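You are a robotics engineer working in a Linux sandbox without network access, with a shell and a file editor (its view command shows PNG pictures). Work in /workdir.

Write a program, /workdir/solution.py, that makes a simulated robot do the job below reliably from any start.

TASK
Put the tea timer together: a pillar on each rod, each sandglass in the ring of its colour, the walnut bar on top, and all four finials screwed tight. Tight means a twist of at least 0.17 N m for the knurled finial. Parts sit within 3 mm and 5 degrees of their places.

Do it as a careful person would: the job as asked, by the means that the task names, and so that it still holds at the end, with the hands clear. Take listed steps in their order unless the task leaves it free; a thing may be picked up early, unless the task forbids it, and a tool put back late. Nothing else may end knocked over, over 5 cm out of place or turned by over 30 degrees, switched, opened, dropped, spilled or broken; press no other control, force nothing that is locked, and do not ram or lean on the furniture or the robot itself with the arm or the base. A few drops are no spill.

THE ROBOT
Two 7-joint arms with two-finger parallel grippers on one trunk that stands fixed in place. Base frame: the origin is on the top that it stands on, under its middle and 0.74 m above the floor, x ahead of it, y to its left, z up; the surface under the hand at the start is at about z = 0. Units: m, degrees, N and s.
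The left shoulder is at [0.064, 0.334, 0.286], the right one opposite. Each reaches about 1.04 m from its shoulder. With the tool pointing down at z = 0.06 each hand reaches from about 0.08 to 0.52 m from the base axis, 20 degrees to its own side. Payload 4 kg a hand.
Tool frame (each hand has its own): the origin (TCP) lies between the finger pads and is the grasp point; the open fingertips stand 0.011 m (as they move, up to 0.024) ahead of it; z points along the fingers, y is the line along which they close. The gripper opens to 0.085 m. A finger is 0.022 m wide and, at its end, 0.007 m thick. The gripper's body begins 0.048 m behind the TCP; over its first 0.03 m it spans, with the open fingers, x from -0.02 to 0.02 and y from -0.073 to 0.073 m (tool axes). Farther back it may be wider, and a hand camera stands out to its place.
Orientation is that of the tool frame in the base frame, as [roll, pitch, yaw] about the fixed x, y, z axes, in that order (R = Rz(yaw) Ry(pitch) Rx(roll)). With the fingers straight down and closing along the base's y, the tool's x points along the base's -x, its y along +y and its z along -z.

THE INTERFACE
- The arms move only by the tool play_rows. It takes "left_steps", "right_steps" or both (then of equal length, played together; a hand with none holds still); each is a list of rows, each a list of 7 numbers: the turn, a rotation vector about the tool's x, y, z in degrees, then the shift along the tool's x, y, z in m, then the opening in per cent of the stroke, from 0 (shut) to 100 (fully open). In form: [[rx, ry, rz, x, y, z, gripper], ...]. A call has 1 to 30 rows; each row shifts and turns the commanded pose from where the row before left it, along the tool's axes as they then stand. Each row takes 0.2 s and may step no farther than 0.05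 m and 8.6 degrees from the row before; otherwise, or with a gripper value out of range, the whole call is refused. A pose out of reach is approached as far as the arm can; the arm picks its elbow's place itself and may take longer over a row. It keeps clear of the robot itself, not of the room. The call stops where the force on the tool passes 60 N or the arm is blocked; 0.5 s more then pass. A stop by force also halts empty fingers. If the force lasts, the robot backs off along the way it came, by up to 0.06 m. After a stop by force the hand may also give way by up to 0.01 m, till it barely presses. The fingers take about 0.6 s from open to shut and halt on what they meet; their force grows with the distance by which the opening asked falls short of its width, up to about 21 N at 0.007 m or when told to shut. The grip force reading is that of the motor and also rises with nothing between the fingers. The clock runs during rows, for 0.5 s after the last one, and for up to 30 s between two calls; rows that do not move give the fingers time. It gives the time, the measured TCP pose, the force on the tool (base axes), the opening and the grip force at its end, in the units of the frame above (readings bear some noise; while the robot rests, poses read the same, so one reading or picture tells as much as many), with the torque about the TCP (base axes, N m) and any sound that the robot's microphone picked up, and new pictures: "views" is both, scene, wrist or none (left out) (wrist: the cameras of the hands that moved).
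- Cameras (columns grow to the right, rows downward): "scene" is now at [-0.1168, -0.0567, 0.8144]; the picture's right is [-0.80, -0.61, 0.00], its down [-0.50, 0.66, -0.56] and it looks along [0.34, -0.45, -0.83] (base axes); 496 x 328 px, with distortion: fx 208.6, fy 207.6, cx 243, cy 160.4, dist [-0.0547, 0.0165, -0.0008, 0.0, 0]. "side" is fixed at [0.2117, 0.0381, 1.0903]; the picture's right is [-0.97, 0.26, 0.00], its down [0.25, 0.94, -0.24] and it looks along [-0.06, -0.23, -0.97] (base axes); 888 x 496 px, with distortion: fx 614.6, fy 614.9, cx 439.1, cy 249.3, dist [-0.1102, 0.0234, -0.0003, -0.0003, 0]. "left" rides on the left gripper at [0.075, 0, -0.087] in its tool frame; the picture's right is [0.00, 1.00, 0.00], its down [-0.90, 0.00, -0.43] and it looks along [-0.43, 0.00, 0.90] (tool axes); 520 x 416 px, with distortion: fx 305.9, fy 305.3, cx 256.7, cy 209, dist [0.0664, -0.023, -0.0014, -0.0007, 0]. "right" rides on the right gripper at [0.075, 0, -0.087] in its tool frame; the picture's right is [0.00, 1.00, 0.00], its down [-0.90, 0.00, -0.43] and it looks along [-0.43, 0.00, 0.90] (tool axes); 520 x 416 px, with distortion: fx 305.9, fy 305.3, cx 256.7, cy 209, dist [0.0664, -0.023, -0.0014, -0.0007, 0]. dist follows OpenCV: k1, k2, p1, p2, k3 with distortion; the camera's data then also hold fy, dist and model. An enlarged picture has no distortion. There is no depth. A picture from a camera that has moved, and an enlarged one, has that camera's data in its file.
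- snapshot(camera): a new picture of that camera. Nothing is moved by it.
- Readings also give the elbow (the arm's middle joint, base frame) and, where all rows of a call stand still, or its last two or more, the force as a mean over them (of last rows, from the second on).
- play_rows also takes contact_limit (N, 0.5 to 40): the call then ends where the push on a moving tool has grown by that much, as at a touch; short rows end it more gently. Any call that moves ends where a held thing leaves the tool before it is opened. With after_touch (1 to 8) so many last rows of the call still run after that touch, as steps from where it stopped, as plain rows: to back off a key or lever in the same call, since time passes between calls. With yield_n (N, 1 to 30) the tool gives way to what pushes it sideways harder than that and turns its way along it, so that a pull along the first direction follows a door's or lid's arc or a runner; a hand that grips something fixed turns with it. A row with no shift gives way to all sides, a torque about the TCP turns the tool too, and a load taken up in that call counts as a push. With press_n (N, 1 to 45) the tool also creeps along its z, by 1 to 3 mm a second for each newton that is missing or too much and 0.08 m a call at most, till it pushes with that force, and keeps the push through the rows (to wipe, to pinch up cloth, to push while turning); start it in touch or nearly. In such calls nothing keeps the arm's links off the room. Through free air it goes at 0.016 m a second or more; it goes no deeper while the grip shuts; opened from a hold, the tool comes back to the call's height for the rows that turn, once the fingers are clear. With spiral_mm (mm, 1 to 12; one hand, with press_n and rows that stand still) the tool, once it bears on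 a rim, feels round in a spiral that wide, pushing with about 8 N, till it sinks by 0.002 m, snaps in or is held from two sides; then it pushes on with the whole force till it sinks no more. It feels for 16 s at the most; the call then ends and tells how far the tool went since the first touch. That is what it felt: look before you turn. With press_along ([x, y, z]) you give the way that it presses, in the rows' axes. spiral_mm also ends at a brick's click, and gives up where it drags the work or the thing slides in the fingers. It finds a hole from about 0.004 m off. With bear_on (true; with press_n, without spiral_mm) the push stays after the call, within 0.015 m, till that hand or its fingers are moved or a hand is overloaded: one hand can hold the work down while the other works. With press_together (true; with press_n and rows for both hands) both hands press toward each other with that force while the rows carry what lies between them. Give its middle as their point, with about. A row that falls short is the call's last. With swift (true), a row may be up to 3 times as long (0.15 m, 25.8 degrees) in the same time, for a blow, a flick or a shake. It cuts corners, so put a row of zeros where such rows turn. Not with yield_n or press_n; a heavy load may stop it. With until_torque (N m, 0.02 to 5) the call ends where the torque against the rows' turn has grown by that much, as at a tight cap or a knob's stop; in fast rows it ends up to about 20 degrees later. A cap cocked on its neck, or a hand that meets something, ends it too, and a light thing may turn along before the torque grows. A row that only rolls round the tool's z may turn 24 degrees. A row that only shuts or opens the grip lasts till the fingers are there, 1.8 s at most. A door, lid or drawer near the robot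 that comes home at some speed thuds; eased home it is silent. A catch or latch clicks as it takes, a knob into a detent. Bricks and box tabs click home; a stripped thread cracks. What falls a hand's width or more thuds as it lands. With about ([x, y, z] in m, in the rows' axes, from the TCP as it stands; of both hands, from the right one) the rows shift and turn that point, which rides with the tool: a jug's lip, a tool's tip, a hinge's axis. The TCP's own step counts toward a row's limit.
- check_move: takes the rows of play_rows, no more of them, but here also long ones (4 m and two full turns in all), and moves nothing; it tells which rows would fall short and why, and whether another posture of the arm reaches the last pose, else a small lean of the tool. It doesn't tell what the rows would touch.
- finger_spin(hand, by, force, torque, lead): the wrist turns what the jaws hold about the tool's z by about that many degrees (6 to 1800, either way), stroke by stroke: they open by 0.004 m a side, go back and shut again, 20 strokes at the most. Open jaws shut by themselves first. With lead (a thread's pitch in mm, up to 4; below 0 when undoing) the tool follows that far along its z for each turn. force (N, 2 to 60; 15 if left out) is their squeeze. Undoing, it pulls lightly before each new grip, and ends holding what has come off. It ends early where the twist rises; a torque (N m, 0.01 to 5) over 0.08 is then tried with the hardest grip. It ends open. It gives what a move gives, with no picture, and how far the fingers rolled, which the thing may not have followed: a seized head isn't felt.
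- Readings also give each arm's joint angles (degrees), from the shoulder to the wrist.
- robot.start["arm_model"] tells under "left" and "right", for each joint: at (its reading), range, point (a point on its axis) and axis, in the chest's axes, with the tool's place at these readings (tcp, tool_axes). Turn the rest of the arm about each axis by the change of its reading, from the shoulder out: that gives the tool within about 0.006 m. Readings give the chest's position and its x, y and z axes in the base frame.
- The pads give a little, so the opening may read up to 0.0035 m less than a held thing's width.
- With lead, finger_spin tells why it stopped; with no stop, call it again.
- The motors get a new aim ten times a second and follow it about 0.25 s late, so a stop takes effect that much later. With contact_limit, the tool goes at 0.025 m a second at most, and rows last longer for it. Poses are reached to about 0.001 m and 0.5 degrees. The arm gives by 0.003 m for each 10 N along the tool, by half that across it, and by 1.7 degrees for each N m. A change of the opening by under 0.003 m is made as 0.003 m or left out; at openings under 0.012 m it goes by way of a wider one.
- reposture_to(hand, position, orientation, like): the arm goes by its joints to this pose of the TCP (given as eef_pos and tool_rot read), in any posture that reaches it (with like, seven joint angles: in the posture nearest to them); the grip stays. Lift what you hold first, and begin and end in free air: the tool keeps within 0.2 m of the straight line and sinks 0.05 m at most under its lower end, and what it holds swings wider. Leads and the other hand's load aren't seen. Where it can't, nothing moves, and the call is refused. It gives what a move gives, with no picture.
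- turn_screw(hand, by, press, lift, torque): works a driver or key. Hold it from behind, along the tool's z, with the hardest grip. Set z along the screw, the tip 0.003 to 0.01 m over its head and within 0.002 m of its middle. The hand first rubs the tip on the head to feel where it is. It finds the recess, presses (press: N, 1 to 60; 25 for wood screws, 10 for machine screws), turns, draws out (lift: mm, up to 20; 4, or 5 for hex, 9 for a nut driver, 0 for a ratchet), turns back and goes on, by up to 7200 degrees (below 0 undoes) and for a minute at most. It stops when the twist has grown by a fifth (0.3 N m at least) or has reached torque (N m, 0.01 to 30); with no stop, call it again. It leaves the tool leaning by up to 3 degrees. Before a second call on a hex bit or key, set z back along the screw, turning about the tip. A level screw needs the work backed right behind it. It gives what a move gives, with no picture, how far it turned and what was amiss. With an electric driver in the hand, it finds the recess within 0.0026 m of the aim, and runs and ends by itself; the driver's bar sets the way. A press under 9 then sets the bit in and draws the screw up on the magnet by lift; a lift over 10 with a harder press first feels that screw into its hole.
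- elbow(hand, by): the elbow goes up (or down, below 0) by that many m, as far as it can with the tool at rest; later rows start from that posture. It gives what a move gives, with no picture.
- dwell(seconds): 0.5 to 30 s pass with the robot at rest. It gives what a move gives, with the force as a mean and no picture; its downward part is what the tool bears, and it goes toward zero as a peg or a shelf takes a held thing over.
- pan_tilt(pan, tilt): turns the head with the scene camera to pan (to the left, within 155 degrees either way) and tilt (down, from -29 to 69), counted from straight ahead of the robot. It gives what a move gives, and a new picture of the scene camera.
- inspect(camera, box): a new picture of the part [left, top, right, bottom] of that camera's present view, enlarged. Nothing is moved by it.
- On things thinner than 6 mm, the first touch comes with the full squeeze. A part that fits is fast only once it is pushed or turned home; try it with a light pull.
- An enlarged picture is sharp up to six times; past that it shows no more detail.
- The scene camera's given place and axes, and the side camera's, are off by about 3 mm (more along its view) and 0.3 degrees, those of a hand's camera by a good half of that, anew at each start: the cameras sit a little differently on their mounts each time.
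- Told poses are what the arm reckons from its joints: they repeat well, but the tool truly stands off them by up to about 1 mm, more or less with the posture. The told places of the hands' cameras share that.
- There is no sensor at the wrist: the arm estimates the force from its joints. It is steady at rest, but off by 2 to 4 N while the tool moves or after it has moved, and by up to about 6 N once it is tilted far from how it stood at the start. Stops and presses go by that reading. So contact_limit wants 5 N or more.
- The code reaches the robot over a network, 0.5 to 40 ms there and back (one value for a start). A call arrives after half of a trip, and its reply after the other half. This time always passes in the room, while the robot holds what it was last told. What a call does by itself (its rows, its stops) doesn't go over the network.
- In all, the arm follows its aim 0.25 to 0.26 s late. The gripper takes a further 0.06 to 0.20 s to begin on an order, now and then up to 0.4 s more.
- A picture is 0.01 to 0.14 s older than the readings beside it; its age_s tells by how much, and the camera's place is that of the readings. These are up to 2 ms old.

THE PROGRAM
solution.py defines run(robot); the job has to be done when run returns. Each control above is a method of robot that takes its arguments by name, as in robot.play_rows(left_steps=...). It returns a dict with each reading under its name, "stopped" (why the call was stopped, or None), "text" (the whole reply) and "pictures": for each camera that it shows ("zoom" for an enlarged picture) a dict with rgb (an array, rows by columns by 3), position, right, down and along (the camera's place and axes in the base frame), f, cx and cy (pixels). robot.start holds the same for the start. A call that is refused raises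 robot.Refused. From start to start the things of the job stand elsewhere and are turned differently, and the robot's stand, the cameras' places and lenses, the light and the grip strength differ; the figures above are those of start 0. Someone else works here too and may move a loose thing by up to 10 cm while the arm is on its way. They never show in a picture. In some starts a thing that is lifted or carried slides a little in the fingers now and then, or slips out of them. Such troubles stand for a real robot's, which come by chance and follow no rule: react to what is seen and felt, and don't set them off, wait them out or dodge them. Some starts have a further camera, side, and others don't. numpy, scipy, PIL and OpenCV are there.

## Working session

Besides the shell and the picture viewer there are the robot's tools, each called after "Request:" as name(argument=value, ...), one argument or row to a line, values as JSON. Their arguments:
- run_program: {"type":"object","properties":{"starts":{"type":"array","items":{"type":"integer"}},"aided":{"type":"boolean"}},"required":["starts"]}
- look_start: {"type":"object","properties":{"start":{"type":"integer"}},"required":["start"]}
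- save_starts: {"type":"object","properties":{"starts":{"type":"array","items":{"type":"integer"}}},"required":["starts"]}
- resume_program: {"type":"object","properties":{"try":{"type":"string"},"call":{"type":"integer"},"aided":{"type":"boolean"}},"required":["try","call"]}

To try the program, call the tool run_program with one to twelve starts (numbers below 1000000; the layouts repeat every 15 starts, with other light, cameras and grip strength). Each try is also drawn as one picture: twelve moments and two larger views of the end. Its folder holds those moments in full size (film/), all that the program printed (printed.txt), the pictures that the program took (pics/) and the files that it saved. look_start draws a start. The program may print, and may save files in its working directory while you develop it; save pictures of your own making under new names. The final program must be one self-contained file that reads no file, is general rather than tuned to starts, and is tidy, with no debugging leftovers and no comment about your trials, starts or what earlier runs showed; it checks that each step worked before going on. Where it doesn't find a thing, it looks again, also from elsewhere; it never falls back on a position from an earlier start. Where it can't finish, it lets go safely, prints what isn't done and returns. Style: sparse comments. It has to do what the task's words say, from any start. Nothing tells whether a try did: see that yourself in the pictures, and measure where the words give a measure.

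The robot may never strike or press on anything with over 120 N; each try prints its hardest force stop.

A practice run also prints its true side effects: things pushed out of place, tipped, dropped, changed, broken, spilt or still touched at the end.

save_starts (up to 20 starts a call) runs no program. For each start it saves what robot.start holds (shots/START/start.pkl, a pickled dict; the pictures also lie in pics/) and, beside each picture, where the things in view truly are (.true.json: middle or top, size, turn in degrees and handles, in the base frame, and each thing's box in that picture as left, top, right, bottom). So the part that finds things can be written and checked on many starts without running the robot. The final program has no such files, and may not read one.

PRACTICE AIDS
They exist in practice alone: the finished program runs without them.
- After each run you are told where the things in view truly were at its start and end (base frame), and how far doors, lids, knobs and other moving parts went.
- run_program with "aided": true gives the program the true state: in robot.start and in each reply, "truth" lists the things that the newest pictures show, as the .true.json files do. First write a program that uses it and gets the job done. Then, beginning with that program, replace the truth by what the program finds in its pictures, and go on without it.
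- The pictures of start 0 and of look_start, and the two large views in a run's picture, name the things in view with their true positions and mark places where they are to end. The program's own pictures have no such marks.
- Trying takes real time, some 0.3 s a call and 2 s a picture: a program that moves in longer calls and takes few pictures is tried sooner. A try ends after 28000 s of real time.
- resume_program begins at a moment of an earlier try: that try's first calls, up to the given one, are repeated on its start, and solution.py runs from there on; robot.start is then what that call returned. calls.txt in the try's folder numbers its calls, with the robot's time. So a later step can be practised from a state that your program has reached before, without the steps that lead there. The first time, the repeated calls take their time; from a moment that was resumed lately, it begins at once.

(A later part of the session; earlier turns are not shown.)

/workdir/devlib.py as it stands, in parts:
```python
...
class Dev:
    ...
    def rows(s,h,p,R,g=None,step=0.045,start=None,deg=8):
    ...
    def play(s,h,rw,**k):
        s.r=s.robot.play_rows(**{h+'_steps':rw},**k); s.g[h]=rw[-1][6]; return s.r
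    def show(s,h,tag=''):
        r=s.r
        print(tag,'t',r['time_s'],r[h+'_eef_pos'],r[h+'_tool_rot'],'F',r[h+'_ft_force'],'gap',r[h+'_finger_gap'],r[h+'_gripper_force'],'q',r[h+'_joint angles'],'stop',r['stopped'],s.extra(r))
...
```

Request:
run_program(
  starts=[1],
  aided=true,
)

```text
start 1: the program ran to its end; ended at 171 s after 37 calls; force stops 0; side effects: none; picture: runs/005_start1/film.png
truly, at the start (base frame, m): brass pillar middle [0.087, 0.185, 0.055], turned -90.0 degrees; brass pillar middle [0.145, 0.185, 0.055], turned -90.0 degrees; brass pillar middle [0.203, 0.185, 0.055], turned -90.0 degrees; brass pillar middle [0.261, 0.185, 0.055], turned -90.0 degrees; green sandglass middle [0.141, 0.377, 0.048], turned -95.0 degrees; yellow sandglass middle [0.014, 0.196, 0.048], turned -106.0 degrees; red sandglass middle [0.219, 0.341, 0.048], turned -82.0 degrees; walnut top bar middle [0.313, -0.286, 0.021], turned -92.0 degrees; knurled finial middle [-0.023, -0.102, 0.013], turned -72.0 degrees; knurled finial middle [0.01, -0.25, 0.013], turned -108.0 degrees; knurled finial middle [0.169, -0.198, 0.013], turned -84.0 degrees; knurled finial middle [0.246, -0.142, 0.013], turned -127.0 degrees; marble timer base middle [0.16, 0.005, 0.067], turned -90.0 degrees; pillar holder middle [0.174, 0.185, 0.016], turned -90.0 degrees; teak slat middle [0.335, 0.655, 0.021], turned -90.0 degrees; teak slat middle [0.26, 0.655, 0.021], turned -90.0 degrees
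truly, at the end (base frame, m): brass pillar middle [0.087, 0.185, 0.055], turned -90.0 degrees; brass pillar middle [0.145, 0.185, 0.055], turned -90.0 degrees; brass pillar middle [0.203, 0.185, 0.055], turned -90.0 degrees; brass pillar middle [0.16, 0.094, 0.067], turned -90.0 degrees; green sandglass middle [0.141, 0.377, 0.048], turned -95.0 degrees; yellow sandglass middle [0.014, 0.196, 0.048], turned -106.0 degrees; red sandglass middle [0.219, 0.341, 0.048], turned -82.0 degrees; walnut top bar middle [0.313, -0.286, 0.021], turned -92.0 degrees; knurled finial middle [-0.023, -0.102, 0.013], turned -72.0 degrees; knurled finial middle [0.01, -0.25, 0.013], turned -108.0 degrees; knurled finial middle [0.169, -0.198, 0.013], turned -84.0 degrees; knurled finial middle [0.16, -0.086, 0.137], turned -126.0 degrees; marble timer base middle [0.16, 0.004, 0.067], turned -90.0 degrees; bar rest middle [0.313, -0.286, 0.007], turned -92.0 degrees; pillar holder middle [0.174, 0.185, 0.016], turned -90.0 degrees; teak slat middle [0.335, 0.655, 0.021], turned -90.0 degrees
4] t 34.4 [0.2462, -0.1407, 0.026] [-180.0, 0.0, 0.0] F [0.1, -0.5, 0.2] gap 0.0473 0.0 q [59.7, 31.8, 19.3, 140.7, -48.8, 13.4, 4.8] stop None []
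grip 0 t 35.5 [0.2463, -0.1406, 0.0256] [-180.0, 0.0, 0.0] F [-0.3, -0.2, 0.7] gap 0.0248 42.3 q [59.6, 31.9, 19.2, 140.7, -48.8, 13.3, 4.9] stop None []
move [ 0.246 -0.142  0.18 ] t 37.0 [0.2458, -0.143, 0.1798] [179.9, 0.0, 0.0] F [-0.2, -0.6, -0.7] gap 0.0248 43.0 q [93.2, 5.5, 52.8, 129.8, -6.0, 47.1, -36.4] stop None []
   truth {'name': 'knurled finial', 'centre': [0.245, -0.143, 0.167], 'size': [0.025, 0.025, 0.026], 'yaw': -127.0, 'tilt': 1, 'foot_top_z': [0.154, 0.181]}
move [ 0.16  -0.085  0.18 ] t 38.2 [0.1596, -0.0841, 0.1802] [-180.0, 0.0, 0.1] F [-0.1, -1.1, -0.1] gap 0.0248 42.8 q [106.7, 5.0, 42.5, 129.4, -4.7, 47.0, -61.1] stop None []
move [ 0.16  -0.085  0.18 ] t 39.0 [0.1601, -0.0842, 0.1803] [180.0, 0.0, 0.0] F [-0.1, -1.1, -0.1] gap 0.0248 43.0 q [106.7, 5.0, 42.6, 129.4, -4.7, 46.9, -61.0] stop None []
move [ 0.16  -0.085  0.165] t 39.7 [0.161, -0.0856, 0.1645] [-179.9, 0.0, 0.0] F [-0.5, -0.6, 0.3] gap 0.0248 42.8 q [108.2, 7.6, 45.8, 131.4, -7.9, 43.5, -56.9] stop None []
move [ 0.16  -0.085  0.14 ] t 41.4 [0.1608, -0.0857, 0.1539] [179.9, -0.1, 0.0] F [0.4, 1.2, 1.8] gap 0.0248 43.3 q [106.8, 9.5, 45.1, 132.4, -10.0, 41.3, -54.6] stop stopped in row 6 (right hand): the force on the tool changed by as much as was asked; the commanded pose now lies on the row's line, as far along as the tool got ["stopped in row 6 (right hand): the force on the tool changed by as much as was asked; the commanded pose now lies on the row's line, as far along as the tool got"]
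   truth {'name': 'knurled finial', 'centre': [0.16, -0.086, 0.141], 'size': [0.025, 0.025, 0.026], 'yaw': -127.0, 'tilt': 0, 'foot_top_z': [0.128, 0.154]}
spin t 105.3 [0.1601, -0.0859, 0.1516] [-179.8, 0.2, -0.1] F [-0.2, -0.1, 1.4] gap 0.0379 0.0 q [96.4, 8.7, 33.2, 132.5, -7.7, 40.3, -57.7] stop None ['fingers rolled: 720.0', 'strokes: 6']
   truth {'name': 'knurled finial', 'centre': [0.16, -0.086, 0.139], 'size': [0.025, 0.025, 0.026], 'yaw': -127.0, 'tilt': 0, 'foot_top_z': [0.126, 0.152]}
spin t 170.3 [0.1608, -0.0863, 0.151] [-179.2, -0.3, 0.6] F [0.8, -0.4, 1.7] gap 0.0379 0.1 q [96.2, 8.3, 32.7, 133.2, -7.2, 39.2, -57.6] stop None ['fingers rolled: 720.0', 'strokes: 6']
   truth {'name': 'knurled finial', 'centre': [0.16, -0.086, 0.137], 'size': [0.025, 0.025, 0.026], 'yaw': -126.0, 'tilt': 0, 'foot_top_z': [0.124, 0.15]}
```

```bash
cd /workdir; P=runs/005_start1; head -27 $P/printed.txt | cut -c1-260; ls -la --time-style=full-iso $P | head; ls $P/pics | grep png | tr '\n' ' '
```

```text
move [0.261 0.185 0.2  ] t 5.2 [0.261, 0.1856, 0.2003] [179.9, 0.1, 0.0] F [0.9, -1.0, 0.9] gap 0.0384 0.0 q [88.5, 41.3, 38.4, 73.2, -25.2, 74.1, -50.4] stop None []
[0.0003, 0, 0] t 5.9 [0.2613, 0.1854, 0.2007] [180.0, 0.1, 0.1] F [0.8, -1.0, 0.9] gap 0.0384 0.0 q [88.5, 41.2, 38.3, 73.2, -25.2, 74.0, -50.2] stop None []
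[0.0003, 0, 0] t 6.6 [0.2613, 0.1854, 0.2008] [180.0, 0.1, 0.1] F [0.8, -1.0, 0.9] gap 0.0384 0.0 q [88.5, 41.2, 38.3, 73.2, -25.2, 74.0, -50.2] stop None []
[0, 0.0003, 0] t 7.3 [0.2624, 0.1853, 0.2009] [180.0, 0.1, 0.1] F [0.6, -0.4, 1.0] gap 0.0384 0.2 q [88.3, 41.2, 38.3, 73.1, -25.2, 74.1, -50.1] stop None []
[0, -0.0005, 0] t 8.1 [0.2624, 0.1853, 0.201] [180.0, 0.1, 0.1] F [0.6, -0.4, 1.0] gap 0.0384 0.1 q [88.3, 41.2, 38.3, 73.1, -25.2, 74.1, -50.1] stop None []
[0, 0, 0] t 8.8 [0.2624, 0.1853, 0.201] [180.0, 0.1, 0.1] F [0.5, -0.3, 1.0] gap 0.0384 0.0 q [88.3, 41.2, 38.3, 73.1, -25.2, 74.1, -50.1] stop None []
[0, 0, 0] t 9.5 [0.2624, 0.1853, 0.201] [180.0, 0.1, 0.1] F [0.5, -0.4, 1.0] gap 0.0384 0.0 q [88.3, 41.2, 38.3, 73.1, -25.2, 74.1, -50.1] stop None []
move [0.261 0.185 0.2  ] t 10.4 [0.2602, 0.1852, 0.1998] [-180.0, 0.1, -0.4] F [1.1, -0.8, 1.1] gap 0.0384 0.1 q [88.6, 41.2, 38.4, 73.4, -25.3, 73.8, -50.7] stop None []
move [0.261 0.185 0.2  ] t 11.2 [0.2611, 0.1856, 0.2] [180.0, 0.1, 0.1] F [0.2, -0.5, 0.7] gap 0.0384 0.0 q [88.5, 41.2, 38.2, 73.3, -25.2, 73.8, -50.2] stop None []
move [0.261 0.185 0.093] t 12.6 [0.2616, 0.184, 0.0923] [-180.0, -0.4, 0.1] F [0.3, -0.2, 0.6] gap 0.0384 0.1 q [88.2, 48.3, 35.8, 81.8, -30.0, 59.5, -46.1] stop None []
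move [0.261 0.185 0.093] t 13.4 [0.2609, 0.1853, 0.0938] [180.0, 0.1, 0.1] F [0.8, -0.5, 0.1] gap 0.0384 0.1 q [87.9, 48.3, 35.6, 81.4, -30.2, 60.1, -46.1] stop None []
grip 0 t 14.5 [0.261, 0.1852, 0.0935] [180.0, 0.1, 0.1] F [0.9, -0.5, 0.1] gap 0.0161 42.6 q [87.9, 48.3, 35.6, 81.4, -30.2, 60.1, -46.1] stop None []
move [0.261 0.185 0.235] t 16.0 [0.2618, 0.1851, 0.2352] [179.9, 0.1, 0.1] F [-0.3, -0.7, -0.9] gap 0.0161 43.1 q [88.5, 39.7, 39.5, 69.4, -24.5, 79.2, -51.1] stop None []
   truth {'name': 'brass pillar', 'centre': [0.262, 0.185, 0.196], 'size': [0.016, 0.016, 0.086], 'yaw': -90.0, 'tilt': 0, 'foot_top_z': [0.153, 0.239]}
move [0.16  0.095 0.235] t 17.4 [0.1593, 0.0953, 0.2351] [180.0, 0.1, 0.1] F [1.0, 0.0, -1.3] gap 0.0161 42.7 q [106.4, 24.5, 42.9, 95.1, -17.8, 67.5, -59.1] stop None []
move [0.16  0.095 0.235] t 18.1 [0.1597, 0.0953, 0.2344] [180.0, -0.4, -0.4] F [0.5, -0.3, -0.8] gap 0.0161 42.3 q [106.7, 24.6, 43.0, 95.2, -17.5, 67.2, -59.8] stop None []
move [0.16  0.095 0.219] t 18.8 [0.1602, 0.0946, 0.219] [180.0, 0.1, 0.1] F [-0.1, -1.0, -0.5] gap 0.0161 42.6 q [105.5, 25.5, 42.0, 96.8, -18.7, 65.0, -58.2] stop None []
   truth {'name': 'brass pillar', 'centre': [0.16, 0.095, 0.18], 'size': [0.016, 0.016, 0.086], 'yaw': -90.0, 'tilt': 0, 'foot_top_z': [0.137, 0.223]}
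move [0.16  0.095 0.2  ] t 20.2 [0.1598, 0.0954, 0.1994] [179.9, 0.1, 0.1] F [-0.1, 0.4, 0.3] gap 0.0161 43.1 q [104.8, 26.9, 41.1, 98.6, -19.8, 62.0, -57.2] stop None []
   truth {'name': 'brass pillar', 'centre': [0.16, 0.095, 0.16], 'size': [0.016, 0.016, 0.086], 'yaw': -90.0, 'tilt': 0, 'foot_top_z': [0.117, 0.203]}
move [0.16  0.095 0.098] t 25.0 [0.1595, 0.0955, 0.1054] [180.0, 0.1, 0.1] F [-0.7, -2.1, 1.2] gap 0.0161 43.1 q [100.9, 35.1, 36.1, 105.9, -27.3, 47.9, -51.0] stop stopped in row 11 (right hand): the force on the tool changed by as much as was asked; the comm
   truth {'name': 'brass pillar', 'centre': [0.16, 0.096, 0.067], 'size': [0.016, 0.016, 0.086], 'yaw': -90.0, 'tilt': 0, 'foot_top_z': [0.024, 0.11]}
grip 45 t 25.9 [0.1595, 0.0955, 0.1054] [180.0, 0.1, 0.1] F [-0.7, -1.3, 1.0] gap 0.0379 0.1 q [100.9, 35.1, 36.1, 105.9, -27.3, 47.9, -51.0] stop None []
move [0.16  0.095 0.2  ] t 27.2 [0.1607, 0.0949, 0.2003] [180.0, 0.1, 0.1] F [0.6, 0.0, -0.1] gap 0.0379 0.1 q [104.1, 26.5, 40.1, 98.7, -19.2, 61.8, -57.7] stop None []
   truth {'name': 'brass pillar', 'centre': [0.16, 0.095, 0.067], 'size': [0.016, 0.016, 0.086], 'yaw': -90.0, 'tilt': 0, 'foot_top_z': [0.024, 0.11]}
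move [ 0.246 -0.142  0.2  ] t 29.1 [0.2444, -0.1428, 0.1988] [-179.8, 0.1, -0.1] F [0.1, -0.1, 1.0] gap 0.0379 0.1 q [92.2, 1.9, 49.5, 127.8, -2.2, 51.0, -41.4] stop None []
move [ 0.246 -0.142  0.2  ] t 29.8 [0.246, -0.1411, 0.2006] [-179.9, 0.0, 0.0] F [-0.1, -0.8, 0.7] gap 0.0379 0.1 q [92.2, 2.1, 49.5, 127.3, -2.1, 51.4, -41.5] stop None []
total 1140
drwxr-xr-x 4 agent agent    4096 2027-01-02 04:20:57.429049473 +0000 .
drwxr-xr-x 6 agent agent    4096 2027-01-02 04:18:21.765043784 +0000 ..
-rw-r--r-- 1 agent agent     728 1970-01-01 00:00:00.000000000 +0000 calls.txt
drwxr-xr-x 2 agent agent    4096 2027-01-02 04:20:57.417049473 +0000 film
-rw-r--r-- 1 agent agent 1128841 1970-01-01 00:00:00.000000000 +0000 film.png
drwxr-xr-x 2 agent agent    4096 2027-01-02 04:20:45.916483921 +0000 pics
-rw-r--r-- 1 agent agent    7912 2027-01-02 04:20:45.929049053 +0000 printed.txt
-rw-r--r-- 1 agent agent    4564 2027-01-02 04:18:21.769096733 +0000 solution.py
000_left.png 000_right.png 000_scene.png 000_side.png 013_right.png 015_right.png 019_right.png 020_zoom.png 021_right.png 022_right.png 025_right.png 030_right.png 033_right.png 037_right.png 038_zoom.png 039_right.png 042_right.png 045_right.png 
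```

```bash
cd /workdir
cat > exp.py <<'E'
def ik(h,p,R):
    s=1 if h=='left' else -1
    Rm=R.as_matrix(); w=np.array(p)-0.3095*Rm[:,2]-[0.06,0.33*s,0.2858]
    az=np.arctan2(w[1],w[0]); r=np.hypot(w[0],w[1]); d=np.linalg.norm(w); a,b=0.4208,0.3143
    q4=np.arccos((d*d-a*a-b*b)/(2*a*b)); q2=np.arctan2(r,w[2])-np.arctan2(b*np.sin(q4),a+b*np.cos(q4))
    M=(Ro.from_euler('ZY',[az,q2+q4]).inv()).as_matrix()@Rm@np.diag([-1,-1,1])
    a5,q6,a7=Ro.from_matrix(M).as_euler('ZYZ')
    return np.degrees([-s*az,q2,0,q4,s*a5,q6,s*a7])
def run(robot):
    D=Dev(robot); h='right'
    def rp(p,R):
        q=ik(h,p,R); t=time.time()
        try:
            D.r=robot.reposture_to(hand=h,position=list(p),orientation=[float(v) for v in R.as_euler('xyz',degrees=True)],like=[float(v) for v in q])
            D.show(h,f'rp {p} want {q.round(1)} real {time.time()-t:.1f}\n  ')
        except robot.Refused as e: print('refused',p,e)
    rp([0.3,-0.1,0.25],tool(90)); rp([0.3,-0.1,0.25],tool(0)); rp([0.3,-0.1,0.25],tool(-60)); rp([0.31,-0.1,0.25],tool(-60))
    rp([0.36,-0.4,0.25],tool(-60)); rp([0.22,-0.02,0.25],tool(0,-25)); rp([0.22,-0.02,0.25],tool(-40))
    D.r=robot.snapshot(camera='right'); print(D.r.keys())
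    rp([0.25,0.0,0.3],tool(0,35)); 
    D.play(h,[[0,0,0,0,0,0,100]],views='both'); D.show(h)
    rp([0.25,-0.1,0.35],tool(-30,60)); D.play(h,[[0,0,0,0,0,0,100]],views='wrist'); D.show(h)
    rp([0.3,-0.1,0.25],tool(0))
    t=time.time()
    for i in range(5): robot.check_move(right_steps=D.rows(h,[0.3,0.1,0.2],tool(40),step=4,deg=180))
    print('check',time.time()-t); t=time.time()
    for i in range(3): robot.inspect(camera='scene',box=[150,100,350,230])
    print('zoom',time.time()-t)
E
cat devlib.py exp.py > solution.py
```

```text
(no output)
```

Request:
run_program(
  starts=[1,9,8],
  aided=true,
)

```text
start 1: the program ran to its end; ended at 36 s after 21 calls; force stops 0; side effects: none; picture: runs/006_start1/film.png
truly, at the start (base frame, m): brass pillar middle [0.087, 0.185, 0.055], turned -90.0 degrees; brass pillar middle [0.145, 0.185, 0.055], turned -90.0 degrees; brass pillar middle [0.203, 0.185, 0.055], turned -90.0 degrees; brass pillar middle [0.261, 0.185, 0.055], turned -90.0 degrees; green sandglass middle [0.141, 0.377, 0.048], turned -95.0 degrees; yellow sandglass middle [0.014, 0.196, 0.048], turned -106.0 degrees; red sandglass middle [0.219, 0.341, 0.048], turned -82.0 degrees; walnut top bar middle [0.313, -0.286, 0.021], turned -92.0 degrees; knurled finial middle [-0.023, -0.102, 0.013], turned -72.0 degrees; knurled finial middle [0.01, -0.25, 0.013], turned -108.0 degrees; knurled finial middle [0.169, -0.198, 0.013], turned -84.0 degrees; knurled finial middle [0.246, -0.142, 0.013], turned -127.0 degrees; marble timer base middle [0.16, 0.005, 0.067], turned -90.0 degrees; pillar holder middle [0.174, 0.185, 0.016], turned -90.0 degrees; teak slat middle [0.335, 0.655, 0.021], turned -90.0 degrees;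 teak slat middle [0.26, 0.655, 0.021], turned -90.0 degrees
truly, at the end (base frame, m): brass pillar middle [0.087, 0.185, 0.055], turned -90.0 degrees; brass pillar middle [0.145, 0.185, 0.055], turned -90.0 degrees; brass pillar middle [0.203, 0.185, 0.055], turned -90.0 degrees; brass pillar middle [0.261, 0.185, 0.055], turned -90.0 degrees; green sandglass middle [0.141, 0.377, 0.048], turned -95.0 degrees; yellow sandglass middle [0.014, 0.196, 0.048], turned -106.0 degrees; red sandglass middle [0.219, 0.341, 0.048], turned -82.0 degrees; walnut top bar middle [0.313, -0.286, 0.021], turned -92.0 degrees; knurled finial middle [-0.023, -0.102, 0.013], turned -72.0 degrees; knurled finial middle [0.01, -0.25, 0.013], turned -108.0 degrees; knurled finial middle [0.169, -0.198, 0.013], turned -84.0 degrees; knurled finial middle [0.246, -0.142, 0.013], turned -127.0 degrees; marble timer base middle [0.16, 0.005, 0.067], turned -90.0 degrees; bar rest middle [0.313, -0.286, 0.007], turned -92.0 degrees; teak slat middle [0.335, 0.655, 0.021], turned -90.0 degrees; pillar holder middle [0.174, 0.185, 0.016], turned -90.0 degrees
 stop None []
rp [0.3, -0.1, 0.25] want [ 43.8   7.2   0.  110.    0.   62.8 -43.8] real 2.2
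   t 10.2 [0.3004, -0.0999, 0.2499] [-179.8, 0.1, 0.1] F [-0.4, -1.4, 0.0] gap 0.0852 0.0 q [45.9, 7.1, 2.9, 110.1, -0.6, 62.7, -42.6] stop None []
rp [0.3, -0.1, 0.25] want [  43.8    7.2    0.   110.    -0.    62.8 -103.8] real 1.8
   t 13.9 [0.3001, -0.1001, 0.2494] [-180.0, -0.1, -60.1] F [0.1, 0.0, 1.5] gap 0.0852 0.0 q [46.0, 7.2, 2.6, 110.1, -0.2, 62.7, -103.3] stop None []
rp [0.31, -0.1, 0.25] want [  42.6    8.2    0.   108.9   -0.    63.  -102.6] real 0.4
   t 14.7 [0.31, -0.0997, 0.2498] [-180.0, -0.1, -60.0] F [-0.4, -0.4, 0.6] gap 0.0852 0.0 q [45.2, 8.2, 3.0, 108.9, -0.4, 63.0, -102.0] stop None []
rp [0.36, -0.4, 0.25] want [-13.1   4.1   0.  113.6   0.   62.3 -46.9] real 1.5
   t 18.3 [0.3598, -0.4002, 0.25] [-179.9, -0.1, -60.1] F [0.5, 0.0, 1.4] gap 0.0852 0.1 q [-10.6, 3.9, 3.1, 113.8, -0.2, 62.2, -46.3] stop None []
rp [0.22, -0.02, 0.25] want [  84.6    6.7    0.   116.7   29.8   57.8 -101. ] real 2.3
   t 23.2 [0.2196, -0.0197, 0.2499] [179.9, -24.8, -0.1] F [0.8, -0.7, 0.0] gap 0.0852 0.1 q [82.3, 6.9, -2.1, 116.4, 29.8, 58.0, -100.8] stop None []
rp [0.22, -0.02, 0.25] want [  62.7    9.3    0.   107.4   -0.    63.2 -102.7] real 1.0
   t 25.4 [0.2197, -0.0202, 0.2498] [-180.0, -0.1, -40.0] F [-0.7, -0.5, 0.5] gap 0.0852 0.0 q [63.7, 9.3, 1.3, 107.5, -0.1, 63.2, -102.4] stop None []
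dict_keys(['stopped', 'text', 'taken', 'truth', 'pictures'])
rp [0.25, 0.0, 0.3] want [ 41.9  28.    0.   81.3 -22.7  97.6 -39.5] real 1.7
   t 29.3 [0.2499, -0.0002, 0.3] [-179.9, 35.0, 0.2] F [0.8, 0.1, 1.0] gap 0.0852 0.1 q [41.3, 28.0, -0.8, 81.4, -22.4, 97.5, -39.5] stop None []
 t 30.1 [0.25, -0.0002, 0.3] [-180.0, 35.0, 0.2] F [0.8, 0.1, 1.0] gap 0.0852 0.1 q [41.3, 28.0, -0.8, 81.4, -22.4, 97.5, -39.6] stop None []
rp [0.25, -0.1, 0.35] want [ 12.8  23.4   0.   98.8 -37.7 105.8 -36.7] real 1.0
   t 32.1 [0.25, -0.1001, 0.35] [179.5, 60.0, -30.5] F [0.5, -0.9, -0.7] gap 0.0852 0.1 q [12.7, 23.4, 0.0, 98.7, -37.5, 105.9, -36.9] stop None []
 t 32.8 [0.2504, -0.1001, 0.3502] [179.6, 59.9, -30.4] F [0.3, -0.8, 0.2] gap 0.0852 0.1 q [12.7, 23.4, 0.0, 98.7, -37.5, 105.9, -36.8] stop None []
rp [0.3, -0.1, 0.25] want [ 43.8   7.2   0.  110.    0.   62.8 -43.8] real 1.2
   t 35.7 [0.2998, -0.0997, 0.2502] [179.8, 0.0, 0.0] F [-0.7, -0.8, 0.7] gap 0.0852 0.0 q [40.2, 7.4, -4.0, 109.7, 0.8, 63.0, -44.5] stop None []
check 0.4186530113220215
zoom 0.7617702484130859

start 9: the program ran to its end; ended at 42 s after 21 calls; force stops 0; side effects: none; picture: runs/006_start9/film.png
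truly, at the start (base frame, m): brass pillar middle [0.06, 0.16, 0.055], turned -94.0 degrees; brass pillar middle [0.118, 0.155, 0.055], turned -94.0 degrees; brass pillar middle [0.176, 0.151, 0.055], turned -94.0 degrees; brass pillar middle [0.234, 0.146, 0.055], turned -94.0 degrees; green sandglass middle [0.308, 0.173, 0.048], turned -63.0 degrees; yellow sandglass middle [0.035, 0.248, 0.048], turned -118.0 degrees; red sandglass middle [0.194, 0.269, 0.048], turned -64.0 degrees; walnut top bar middle [0.292, -0.303, 0.021], turned -88.0 degrees; knurled finial middle [0.065, -0.189, 0.013], turned -88.0 degrees; knurled finial middle [0.02, -0.259, 0.013], turned -101.0 degrees; knurled finial middle [0.124, -0.265, 0.013], turned -54.0 degrees; knurled finial middle [0.068, -0.254, 0.013], turned -76.0 degrees; teak slat middle [0.335, 0.555, 0.021], turned -90.0 degrees; bar rest middle [0.292, -0.303, 0.007], turned -88.0 degrees; teak slat middle [0.26, 0.555, 0.021], turned -90.0 degrees; slat rest middle [0.26, 0.555, 0.007], turned -90.0 degrees
truly, at the end (base frame, m): brass pillar middle [0.06, 0.16, 0.055], turned -94.0 degrees; brass pillar middle [0.118, 0.155, 0.055], turned -94.0 degrees; brass pillar middle [0.176, 0.151, 0.055], turned -94.0 degrees; brass pillar middle [0.234, 0.146, 0.055], turned -94.0 degrees; green sandglass middle [0.308, 0.173, 0.048], turned -63.0 degrees; yellow sandglass middle [0.035, 0.248, 0.048], turned -118.0 degrees; red sandglass middle [0.194, 0.269, 0.048], turned -64.0 degrees; walnut top bar middle [0.292, -0.303, 0.021], turned -88.0 degrees; knurled finial middle [0.065, -0.189, 0.013], turned -88.0 degrees; knurled finial middle [0.02, -0.259, 0.013], turned -101.0 degrees; knurled finial middle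 [0.124, -0.265, 0.013], turned -54.0 degrees; knurled finial middle [0.068, -0.254, 0.013], turned -76.0 degrees; marble timer base middle [0.16, -0.095, 0.067], turned -90.0 degrees; teak slat middle [0.335, 0.555, 0.021], turned -90.0 degrees; bar rest middle [0.292, -0.303, 0.007], turned -88.0 degrees; teak slat middle [0.26, 0.555, 0.021], turned -90.0 degrees
p [0.3, -0.1, 0.25] want [ 43.8   7.2   0.  110.    0.   62.8 -43.8] real 2.4
   t 15.9 [0.3002, -0.0998, 0.2499] [-179.9, 0.0, 0.2] F [0.2, -0.4, -1.8] gap 0.0852 0.0 q [43.8, 7.2, 0.3, 110.1, -0.1, 62.7, -43.2] stop None []
rp [0.3, -0.1, 0.25] want [  43.8    7.2    0.   110.    -0.    62.8 -103.8] real 1.9
   t 19.6 [0.3005, -0.0997, 0.2495] [179.9, 0.1, -60.2] F [0.4, 0.3, -0.9] gap 0.0852 0.2 q [43.6, 7.3, 0.2, 110.0, -0.1, 62.8, -103.5] stop None []
rp [0.31, -0.1, 0.25] want [  42.6    8.2    0.   108.9   -0.    63.  -102.6] real 0.4
   t 20.4 [0.3105, -0.0997, 0.2495] [179.9, 0.1, -60.1] F [-0.2, 0.5, -0.6] gap 0.0852 0.0 q [42.8, 8.3, 0.6, 108.8, -0.2, 63.0, -102.2] stop None []
rp [0.36, -0.4, 0.25] want [-13.1   4.1   0.  113.6   0.   62.3 -46.9] real 1.7
   t 23.9 [0.3603, -0.4007, 0.2499] [180.0, 0.2, -60.2] F [1.2, 0.1, -0.4] gap 0.0852 0.0 q [-7.6, 4.0, 6.5, 113.6, -0.7, 62.5, -45.8] stop None []
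rp [0.22, -0.02, 0.25] want [  84.6    6.7    0.   116.7   29.8   57.8 -101. ] real 2.3
   t 28.9 [0.2197, -0.02, 0.2498] [-179.9, -24.8, 0.1] F [2.8, -1.1, -0.8] gap 0.0852 0.0 q [81.9, 6.7, -2.6, 116.7, 29.9, 57.7, -100.7] stop None []
rp [0.22, -0.02, 0.25] want [  62.7    9.3    0.   107.4   -0.    63.2 -102.7] real 1.0
   t 31.1 [0.2199, -0.0201, 0.2499] [-179.7, 0.0, -40.1] F [1.1, -1.4, -1.7] gap 0.0852 0.1 q [62.2, 9.2, -0.4, 107.7, 0.2, 62.9, -102.8] stop None []
dict_keys(['stopped', 'text', 'taken', 'truth', 'pictures'])
rp [0.25, 0.0, 0.3] want [ 41.9  28.    0.   81.3 -22.7  97.6 -39.5] real 1.8
   t 35.0 [0.25, -0.0001, 0.2994] [179.9, 35.1, -0.1] F [-0.5, -0.6, -1.6] gap 0.0852 0.0 q [41.0, 28.1, -1.2, 81.4, -22.3, 97.4, -39.8] stop None []
 t 35.7 [0.2498, -0.0001, 0.2993] [179.9, 35.1, -0.1] F [-0.5, -0.6, -1.6] gap 0.0852 0.1 q [41.0, 28.1, -1.2, 81.4, -22.3, 97.4, -39.8] stop None []
rp [0.25, -0.1, 0.35] want [ 12.8  23.4   0.   98.8 -37.7 105.8 -36.7] real 1.0
   t 37.7 [0.2501, -0.1001, 0.3502] [179.9, 59.9, -30.1] F [0.2, -0.8, -2.1] gap 0.0852 0.0 q [12.7, 23.3, 0.1, 98.8, -37.5, 105.9, -36.6] stop None []
 t 38.4 [0.2501, -0.0999, 0.3499] [179.8, 59.9, -30.0] F [0.2, -0.7, -2.1] gap 0.0852 0.0 q [12.8, 23.4, 0.0, 98.7, -37.5, 105.9, -36.6] stop None []
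rp [0.3, -0.1, 0.25] want [ 43.8   7.2   0.  110.    0.   62.8 -43.8] real 1.3
   t 41.3 [0.3004, -0.0999, 0.2498] [180.0, -0.1, 0.0] F [0.3, -1.2, -0.3] gap 0.0852 0.2 q [40.0, 7.4, -4.0, 109.9, 0.6, 62.7, -44.3] stop None []
check 0.4197089672088623
zoom 0.7623114585876465

start 8: the program ran to its end; ended at 36 s after 21 calls; force stops 0; side effects: none; picture: runs/006_start8/film.png
truly, at the start (base frame, m): brass pillar middle [0.078, 0.195, 0.055], turned -91.0 degrees; brass pillar middle [0.136, 0.193, 0.055], turned -91.0 degrees; brass pillar middle [0.194, 0.192, 0.055], turned -91.0 degrees; brass pillar middle [0.252, 0.19, 0.055], turned -91.0 degrees; green sandglass middle [0.335, 0.291, 0.048], turned -72.0 degrees; yellow sandglass middle [-0.009, 0.286, 0.048], turned -104.0 degrees; red sandglass middle [0.175, 0.334, 0.048], turned -107.0 degrees; walnut top bar middle [0.236, -0.26, 0.021], turned -88.0 degrees; knurled finial middle [-0.027, -0.114, 0.013], turned -96.0 degrees; knurled finial middle [0.007, -0.196, 0.013], turned -117.0 degrees; knurled finial middle [0.084, -0.163, 0.013], turned -54.0 degrees; knurled finial middle [0.132, -0.167, 0.013], turned -81.0 degrees; copper pipe middle [0.11, 0.525, 0.108], turned -90.0 degrees; teak slat middle [0.335, 0.655, 0.021], turned -90.0 degrees; marble timer base middle [0.16, 0.005, 0.067], turned -90.0 degrees; teak slat middle [0.26, 0.655, 0.021], turned -90.0 degrees
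truly, at the end (base frame, m): brass pillar middle [0.078, 0.195, 0.055], turned -91.0 degrees; brass pillar middle [0.136, 0.193, 0.055], turned -91.0 degrees; brass pillar middle [0.194, 0.192, 0.055], turned -91.0 degrees; brass pillar middle [0.252, 0.19, 0.055], turned -91.0 degrees; green sandglass middle [0.335, 0.291, 0.048], turned -72.0 degrees; yellow sandglass middle [-0.009, 0.286, 0.048], turned -104.0 degrees; red sandglass middle [0.175, 0.334, 0.048], turned -107.0 degrees; walnut top bar middle [0.236, -0.26, 0.021], turned -88.0 degrees; knurled finial middle [-0.027, -0.114, 0.013], turned -96.0 degrees; knurled finial middle [0.007, -0.196, 0.013], turned -117.0 degrees; knurled finial middle [0.084, -0.163, 0.013], turned -54.0 degrees; knurled finial middle [0.132, -0.167, 0.013], turned -81.0 degrees; marble timer base middle [0.16, 0.005, 0.067], turned -90.0 degrees; bar rest middle [0.236, -0.26, 0.007], turned -88.0 degrees; copper pipe middle [0.11, 0.525, 0.108], turned -90.0 degrees; teak slat middle [0.335, 0.655, 0.021], turned -90.0 degrees
6.1] stop None []
rp [0.3, -0.1, 0.25] want [ 43.8   7.2   0.  110.    0.   62.8 -43.8] real 2.4
   t 10.3 [0.3001, -0.0998, 0.2499] [180.0, 0.0, 0.1] F [0.2, -2.0, -1.0] gap 0.085 0.1 q [45.6, 7.2, 2.3, 110.0, -0.3, 62.8, -43.1] stop None []
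rp [0.3, -0.1, 0.25] want [  43.8    7.2    0.   110.    -0.    62.8 -103.8] real 1.8
   t 14.0 [0.3002, -0.1, 0.2503] [-179.8, 0.1, -59.9] F [0.5, 0.7, -1.9] gap 0.085 0.1 q [44.8, 7.0, 1.5, 110.2, -0.2, 62.6, -103.2] stop None []
rp [0.31, -0.1, 0.25] want [  42.6    8.2    0.   108.9   -0.    63.  -102.6] real 0.4
   t 14.8 [0.3096, -0.1, 0.2503] [-179.9, 0.1, -59.8] F [0.2, -0.3, -0.4] gap 0.085 0.0 q [44.0, 7.9, 1.9, 109.1, -0.3, 62.8, -101.8] stop None []
rp [0.36, -0.4, 0.25] want [-13.1   4.1   0.  113.6   0.   62.3 -46.9] real 1.6
   t 18.3 [0.3602, -0.4003, 0.2501] [-179.8, 0.0, -59.9] F [0.2, 0.5, -1.4] gap 0.085 0.0 q [-11.7, 3.9, 2.0, 113.8, -0.4, 62.2, -46.0] stop None []
rp [0.22, -0.02, 0.25] want [  84.6    6.7    0.   116.7   29.8   57.8 -101. ] real 2.4
   t 23.2 [0.22, -0.02, 0.2502] [179.9, -25.2, -0.2] F [0.0, 0.6, -0.5] gap 0.085 0.0 q [81.1, 6.9, -3.8, 116.5, 30.4, 58.3, -101.8] stop None []
rp [0.22, -0.02, 0.25] want [  62.7    9.3    0.   107.4   -0.    63.2 -102.7] real 1.0
   t 25.5 [0.2201, -0.0198, 0.25] [180.0, -0.2, -40.1] F [-0.7, 1.3, -2.2] gap 0.085 0.1 q [61.9, 9.4, -0.9, 107.4, 0.4, 63.3, -103.0] stop None []
dict_keys(['stopped', 'text', 'taken', 'truth', 'pictures'])
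rp [0.25, 0.0, 0.3] want [ 41.9  28.    0.   81.3 -22.7  97.6 -39.5] real 1.7
   t 29.4 [0.2502, 0.0002, 0.2995] [-179.8, 35.1, 0.1] F [-0.2, 0.7, -2.2] gap 0.085 0.0 q [40.3, 28.1, -2.2, 81.4, -22.1, 97.2, -40.0] stop None []
 t 30.1 [0.2501, 0.0001, 0.2996] [-179.8, 35.0, 0.1] F [-0.2, 0.7, -2.2] gap 0.085 0.0 q [40.3, 28.0, -2.2, 81.4, -22.1, 97.2, -40.0] stop None []
rp [0.25, -0.1, 0.35] want [ 12.8  23.4   0.   98.8 -37.7 105.8 -36.7] real 0.9
   t 32.1 [0.2499, -0.1001, 0.35] [-179.7, 60.0, -29.7] F [1.3, -0.8, -3.2] gap 0.085 0.2 q [12.4, 23.3, -0.3, 98.9, -37.6, 105.7, -36.5] stop None []
 t 32.9 [0.2501, -0.1001, 0.3499] [-179.8, 60.0, -29.6] F [1.3, -0.8, -3.3] gap 0.085 0.0 q [12.5, 23.4, -0.3, 98.8, -37.5, 105.8, -36.5] stop None []
rp [0.3, -0.1, 0.25] want [ 43.8   7.2   0.  110.    0.   62.8 -43.8] real 1.2
   t 35.7 [0.2997, -0.0997, 0.2501] [-180.0, 0.1, 0.1] F [-0.4, -0.1, 0.3] gap 0.085 0.1 q [39.4, 7.4, -4.7, 109.8, 0.6, 62.9, -44.3] stop None []
check 0.3918337821960449
zoom 0.7744545936584473
```

```bash
cd /workdir; ls -d runs/*; for d in runs/00[678]*; do stat -c '%y %n' $d/solution.py $d/printed.txt; done; cat runs/006*/printed.txt | cut -c1-250
```

```text
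runs/002_start1
runs/003_start1
runs/004_start1
runs/005_start1
runs/006_start1
runs/006_start8
runs/006_start9
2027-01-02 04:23:59.726028939 +0000 runs/006_start1/solution.py
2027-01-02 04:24:19.385056855 +0000 runs/006_start1/printed.txt
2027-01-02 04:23:59.612075076 +0000 runs/006_start8/solution.py
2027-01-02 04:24:19.737056868 +0000 runs/006_start8/printed.txt
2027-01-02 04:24:00.252076298 +0000 runs/006_start9/solution.py
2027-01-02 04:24:22.897056983 +0000 runs/006_start9/printed.txt
rp [0.3, -0.1, 0.25] want [ 43.8   7.2   0.  110.    0.   62.8  46.2] real 2.2
   t 5.0 [0.2997, -0.0997, 0.2501] [180.0, 0.0, 90.1] F [0.2, 0.9, 1.1] gap 0.0852 0.0 q [44.5, 7.2, 0.9, 110.0, -0.1, 62.9, 46.7] stop None []
rp [0.3, -0.1, 0.25] want [ 43.8   7.2   0.  110.    0.   62.8 -43.8] real 2.2
   t 10.2 [0.3004, -0.0999, 0.2499] [-179.8, 0.1, 0.1] F [-0.4, -1.4, 0.0] gap 0.0852 0.0 q [45.9, 7.1, 2.9, 110.1, -0.6, 62.7, -42.6] stop None []
rp [0.3, -0.1, 0.25] want [  43.8    7.2    0.   110.    -0.    62.8 -103.8] real 1.8
   t 13.9 [0.3001, -0.1001, 0.2494] [-180.0, -0.1, -60.1] F [0.1, 0.0, 1.5] gap 0.0852 0.0 q [46.0, 7.2, 2.6, 110.1, -0.2, 62.7, -103.3] stop None []
rp [0.31, -0.1, 0.25] want [  42.6    8.2    0.   108.9   -0.    63.  -102.6] real 0.4
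   t 14.7 [0.31, -0.0997, 0.2498] [-180.0, -0.1, -60.0] F [-0.4, -0.4, 0.6] gap 0.0852 0.0 q [45.2, 8.2, 3.0, 108.9, -0.4, 63.0, -102.0] stop None []
rp [0.36, -0.4, 0.25] want [-13.1   4.1   0.  113.6   0.   62.3 -46.9] real 1.5
   t 18.3 [0.3598, -0.4002, 0.25] [-179.9, -0.1, -60.1] F [0.5, 0.0, 1.4] gap 0.0852 0.1 q [-10.6, 3.9, 3.1, 113.8, -0.2, 62.2, -46.3] stop None []
rp [0.22, -0.02, 0.25] want [  84.6    6.7    0.   116.7   29.8   57.8 -101. ] real 2.3
   t 23.2 [0.2196, -0.0197, 0.2499] [179.9, -24.8, -0.1] F [0.8, -0.7, 0.0] gap 0.0852 0.1 q [82.3, 6.9, -2.1, 116.4, 29.8, 58.0, -100.8] stop None []
rp [0.22, -0.02, 0.25] want [  62.7    9.3    0.   107.4   -0.    63.2 -102.7] real 1.0
   t 25.4 [0.2197, -0.0202, 0.2498] [-180.0, -0.1, -40.0] F [-0.7, -0.5, 0.5] gap 0.0852 0.0 q [63.7, 9.3, 1.3, 107.5, -0.1, 63.2, -102.4] stop None []
dict_keys(['stopped', 'text', 'taken', 'truth', 'pictures'])
rp [0.25, 0.0, 0.3] want [ 41.9  28.    0.   81.3 -22.7  97.6 -39.5] real 1.7
   t 29.3 [0.2499, -0.0002, 0.3] [-179.9, 35.0, 0.2] F [0.8, 0.1, 1.0] gap 0.0852 0.1 q [41.3, 28.0, -0.8, 81.4, -22.4, 97.5, -39.5] stop None []
 t 30.1 [0.25, -0.0002, 0.3] [-180.0, 35.0, 0.2] F [0.8, 0.1, 1.0] gap 0.0852 0.1 q [41.3, 28.0, -0.8, 81.4, -22.4, 97.5, -39.6] stop None []
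rp [0.25, -0.1, 0.35] want [ 12.8  23.4   0.   98.8 -37.7 105.8 -36.7] real 1.0
   t 32.1 [0.25, -0.1001, 0.35] [179.5, 60.0, -30.5] F [0.5, -0.9, -0.7] gap 0.0852 0.1 q [12.7, 23.4, 0.0, 98.7, -37.5, 105.9, -36.9] stop None []
 t 32.8 [0.2504, -0.1001, 0.3502] [179.6, 59.9, -30.4] F [0.3, -0.8, 0.2] gap 0.0852 0.1 q [12.7, 23.4, 0.0, 98.7, -37.5, 105.9, -36.8] stop None []
rp [0.3, -0.1, 0.25] want [ 43.8   7.2   0.  110.    0.   62.8 -43.8] real 1.2
   t 35.7 [0.2998, -0.0997, 0.2502] [179.8, 0.0, 0.0] F [-0.7, -0.8, 0.7] gap 0.0852 0.0 q [40.2, 7.4, -4.0, 109.7, 0.8, 63.0, -44.5] stop None []
check 0.4186530113220215
zoom 0.7617702484130859
rp [0.3, -0.1, 0.25] want [ 43.8   7.2   0.  110.    0.   62.8  46.2] real 2.3
   t 5.0 [0.2996, -0.1005, 0.2499] [179.9, 0.2, 89.8] F [-0.5, -0.7, -0.9] gap 0.085 0.0 q [44.1, 7.2, 0.4, 110.0, 0.2, 62.8, 46.1] stop None []
rp [0.3, -0.1, 0.25] want [ 43.8   7.2   0.  110.    0.   62.8 -43.8] real 2.4
   t 10.3 [0.3001, -0.0998, 0.2499] [180.0, 0.0, 0.1] F [0.2, -2.0, -1.0] gap 0.085 0.1 q [45.6, 7.2, 2.3, 110.0, -0.3, 62.8, -43.1] stop None []
rp [0.3, -0.1, 0.25] want [  43.8    7.2    0.   110.    -0.    62.8 -103.8] real 1.8
   t 14.0 [0.3002, -0.1, 0.2503] [-179.8, 0.1, -59.9] F [0.5, 0.7, -1.9] gap 0.085 0.1 q [44.8, 7.0, 1.5, 110.2, -0.2, 62.6, -103.2] stop None []
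rp [0.31, -0.1, 0.25] want [  42.6    8.2    0.   108.9   -0.    63.  -102.6] real 0.4
   t 14.8 [0.3096, -0.1, 0.2503] [-179.9, 0.1, -59.8] F [0.2, -0.3, -0.4] gap 0.085 0.0 q [44.0, 7.9, 1.9, 109.1, -0.3, 62.8, -101.8] stop None []
rp [0.36, -0.4, 0.25] want [-13.1   4.1   0.  113.6   0.   62.3 -46.9] real 1.6
   t 18.3 [0.3602, -0.4003, 0.2501] [-179.8, 0.0, -59.9] F [0.2, 0.5, -1.4] gap 0.085 0.0 q [-11.7, 3.9, 2.0, 113.8, -0.4, 62.2, -46.0] stop None []
rp [0.22, -0.02, 0.25] want [  84.6    6.7    0.   116.7   29.8   57.8 -101. ] real 2.4
   t 23.2 [0.22, -0.02, 0.2502] [179.9, -25.2, -0.2] F [0.0, 0.6, -0.5] gap 0.085 0.0 q [81.1, 6.9, -3.8, 116.5, 30.4, 58.3, -101.8] stop None []
rp [0.22, -0.02, 0.25] want [  62.7    9.3    0.   107.4   -0.    63.2 -102.7] real 1.0
   t 25.5 [0.2201, -0.0198, 0.25] [180.0, -0.2, -40.1] F [-0.7, 1.3, -2.2] gap 0.085 0.1 q [61.9, 9.4, -0.9, 107.4, 0.4, 63.3, -103.0] stop None []
dict_keys(['stopped', 'text', 'taken', 'truth', 'pictures'])
rp [0.25, 0.0, 0.3] want [ 41.9  28.    0.   81.3 -22.7  97.6 -39.5] real 1.7
   t 29.4 [0.2502, 0.0002, 0.2995] [-179.8, 35.1, 0.1] F [-0.2, 0.7, -2.2] gap 0.085 0.0 q [40.3, 28.1, -2.2, 81.4, -22.1, 97.2, -40.0] stop None []
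 t 30.1 [0.2501, 0.0001, 0.2996] [-179.8, 35.0, 0.1] F [-0.2, 0.7, -2.2] gap 0.085 0.0 q [40.3, 28.0, -2.2, 81.4, -22.1, 97.2, -40.0] stop None []
rp [0.25, -0.1, 0.35] want [ 12.8  23.4   0.   98.8 -37.7 105.8 -36.7] real 0.9
   t 32.1 [0.2499, -0.1001, 0.35] [-179.7, 60.0, -29.7] F [1.3, -0.8, -3.2] gap 0.085 0.2 q [12.4, 23.3, -0.3, 98.9, -37.6, 105.7, -36.5] stop None []
 t 32.9 [0.2501, -0.1001, 0.3499] [-179.8, 60.0, -29.6] F [1.3, -0.8, -3.3] gap 0.085 0.0 q [12.5, 23.4, -0.3, 98.8, -37.5, 105.8, -36.5] stop None []
rp [0.3, -0.1, 0.25] want [ 43.8   7.2   0.  110.    0.   62.8 -43.8] real 1.2
   t 35.7 [0.2997, -0.0997, 0.2501] [-180.0, 0.1, 0.1] F [-0.4, -0.1, 0.3] gap 0.085 0.1 q [39.4, 7.4, -4.7, 109.8, 0.6, 62.9, -44.3] stop None []
check 0.3918337821960449
zoom 0.7744545936584473
rp [0.3, -0.1, 0.25] want [ 43.8   7.2   0.  110.    0.   62.8  46.2] real 4.4
   t 10.7 [0.3006, -0.0999, 0.25] [180.0, -0.1, 90.1] F [1.1, 0.1, -0.1] gap 0.0852 0.1 q [42.0, 7.2, -1.7, 110.0, 0.2, 62.7, 46.4] stop None []
rp [0.3, -0.1, 0.25] want [ 43.8   7.2   0.  110.    0.   62.8 -43.8] real 2.4
   t 15.9 [0.3002, -0.0998, 0.2499] [-179.9, 0.0, 0.2] F [0.2, -0.4, -1.8] gap 0.0852 0.0 q [43.8, 7.2, 0.3, 110.1, -0.1, 62.7, -43.2] stop None []
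rp [0.3, -0.1, 0.25] want [  43.8    7.2    0.   110.    -0.    62.8 -103.8] real 1.9
   t 19.6 [0.3005, -0.0997, 0.2495] [179.9, 0.1, -60.2] F [0.4, 0.3, -0.9] gap 0.0852 0.2 q [43.6, 7.3, 0.2, 110.0, -0.1, 62.8, -103.5] stop None []
rp [0.31, -0.1, 0.25] want [  42.6    8.2    0.   108.9   -0.    63.  -102.6] real 0.4
   t 20.4 [0.3105, -0.0997, 0.2495] [179.9, 0.1, -60.1] F [-0.2, 0.5, -0.6] gap 0.0852 0.0 q [42.8, 8.3, 0.6, 108.8, -0.2, 63.0, -102.2] stop None []
rp [0.36, -0.4, 0.25] want [-13.1   4.1   0.  113.6   0.   62.3 -46.9] real 1.7
   t 23.9 [0.3603, -0.4007, 0.2499] [180.0, 0.2, -60.2] F [1.2, 0.1, -0.4] gap 0.0852 0.0 q [-7.6, 4.0, 6.5, 113.6, -0.7, 62.5, -45.8] stop None []
rp [0.22, -0.02, 0.25] want [  84.6    6.7    0.   116.7   29.8   57.8 -101. ] real 2.3
   t 28.9 [0.2197, -0.02, 0.2498] [-179.9, -24.8, 0.1] F [2.8, -1.1, -0.8] gap 0.0852 0.0 q [81.9, 6.7, -2.6, 116.7, 29.9, 57.7, -100.7] stop None []
rp [0.22, -0.02, 0.25] want [  62.7    9.3    0.   107.4   -0.    63.2 -102.7] real 1.0
   t 31.1 [0.2199, -0.0201, 0.2499] [-179.7, 0.0, -40.1] F [1.1, -1.4, -1.7] gap 0.0852 0.1 q [62.2, 9.2, -0.4, 107.7, 0.2, 62.9, -102.8] stop None []
dict_keys(['stopped', 'text', 'taken', 'truth', 'pictures'])
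rp [0.25, 0.0, 0.3] want [ 41.9  28.    0.   81.3 -22.7  97.6 -39.5] real 1.8
   t 35.0 [0.25, -0.0001, 0.2994] [179.9, 35.1, -0.1] F [-0.5, -0.6, -1.6] gap 0.0852 0.0 q [41.0, 28.1, -1.2, 81.4, -22.3, 97.4, -39.8] stop None []
 t 35.7 [0.2498, -0.0001, 0.2993] [179.9, 35.1, -0.1] F [-0.5, -0.6, -1.6] gap 0.0852 0.1 q [41.0, 28.1, -1.2, 81.4, -22.3, 97.4, -39.8] stop None []
rp [0.25, -0.1, 0.35] want [ 12.8  23.4   0.   98.8 -37.7 105.8 -36.7] real 1.0
   t 37.7 [0.2501, -0.1001, 0.3502] [179.9, 59.9, -30.1] F [0.2, -0.8, -2.1] gap 0.0852 0.0 q [12.7, 23.3, 0.1, 98.8, -37.5, 105.9, -36.6] stop None []
 t 38.4 [0.2501, -0.0999, 0.3499] [179.8, 59.9, -30.0] F [0.2, -0.7, -2.1] gap 0.0852 0.0 q [12.8, 23.4, 0.0, 98.7, -37.5, 105.9, -36.6] stop None []
rp [0.3, -0.1, 0.25] want [ 43.8   7.2   0.  110.    0.   62.8 -43.8] real 1.3
   t 41.3 [0.3004, -0.0999, 0.2498] [180.0, -0.1, 0.0] F [0.3, -1.2, -0.3] gap 0.0852 0.2 q [40.0, 7.4, -4.0, 109.9, 0.6, 62.7, -44.3] stop None []
check 0.4197089672088623
zoom 0.7623114585876465
```

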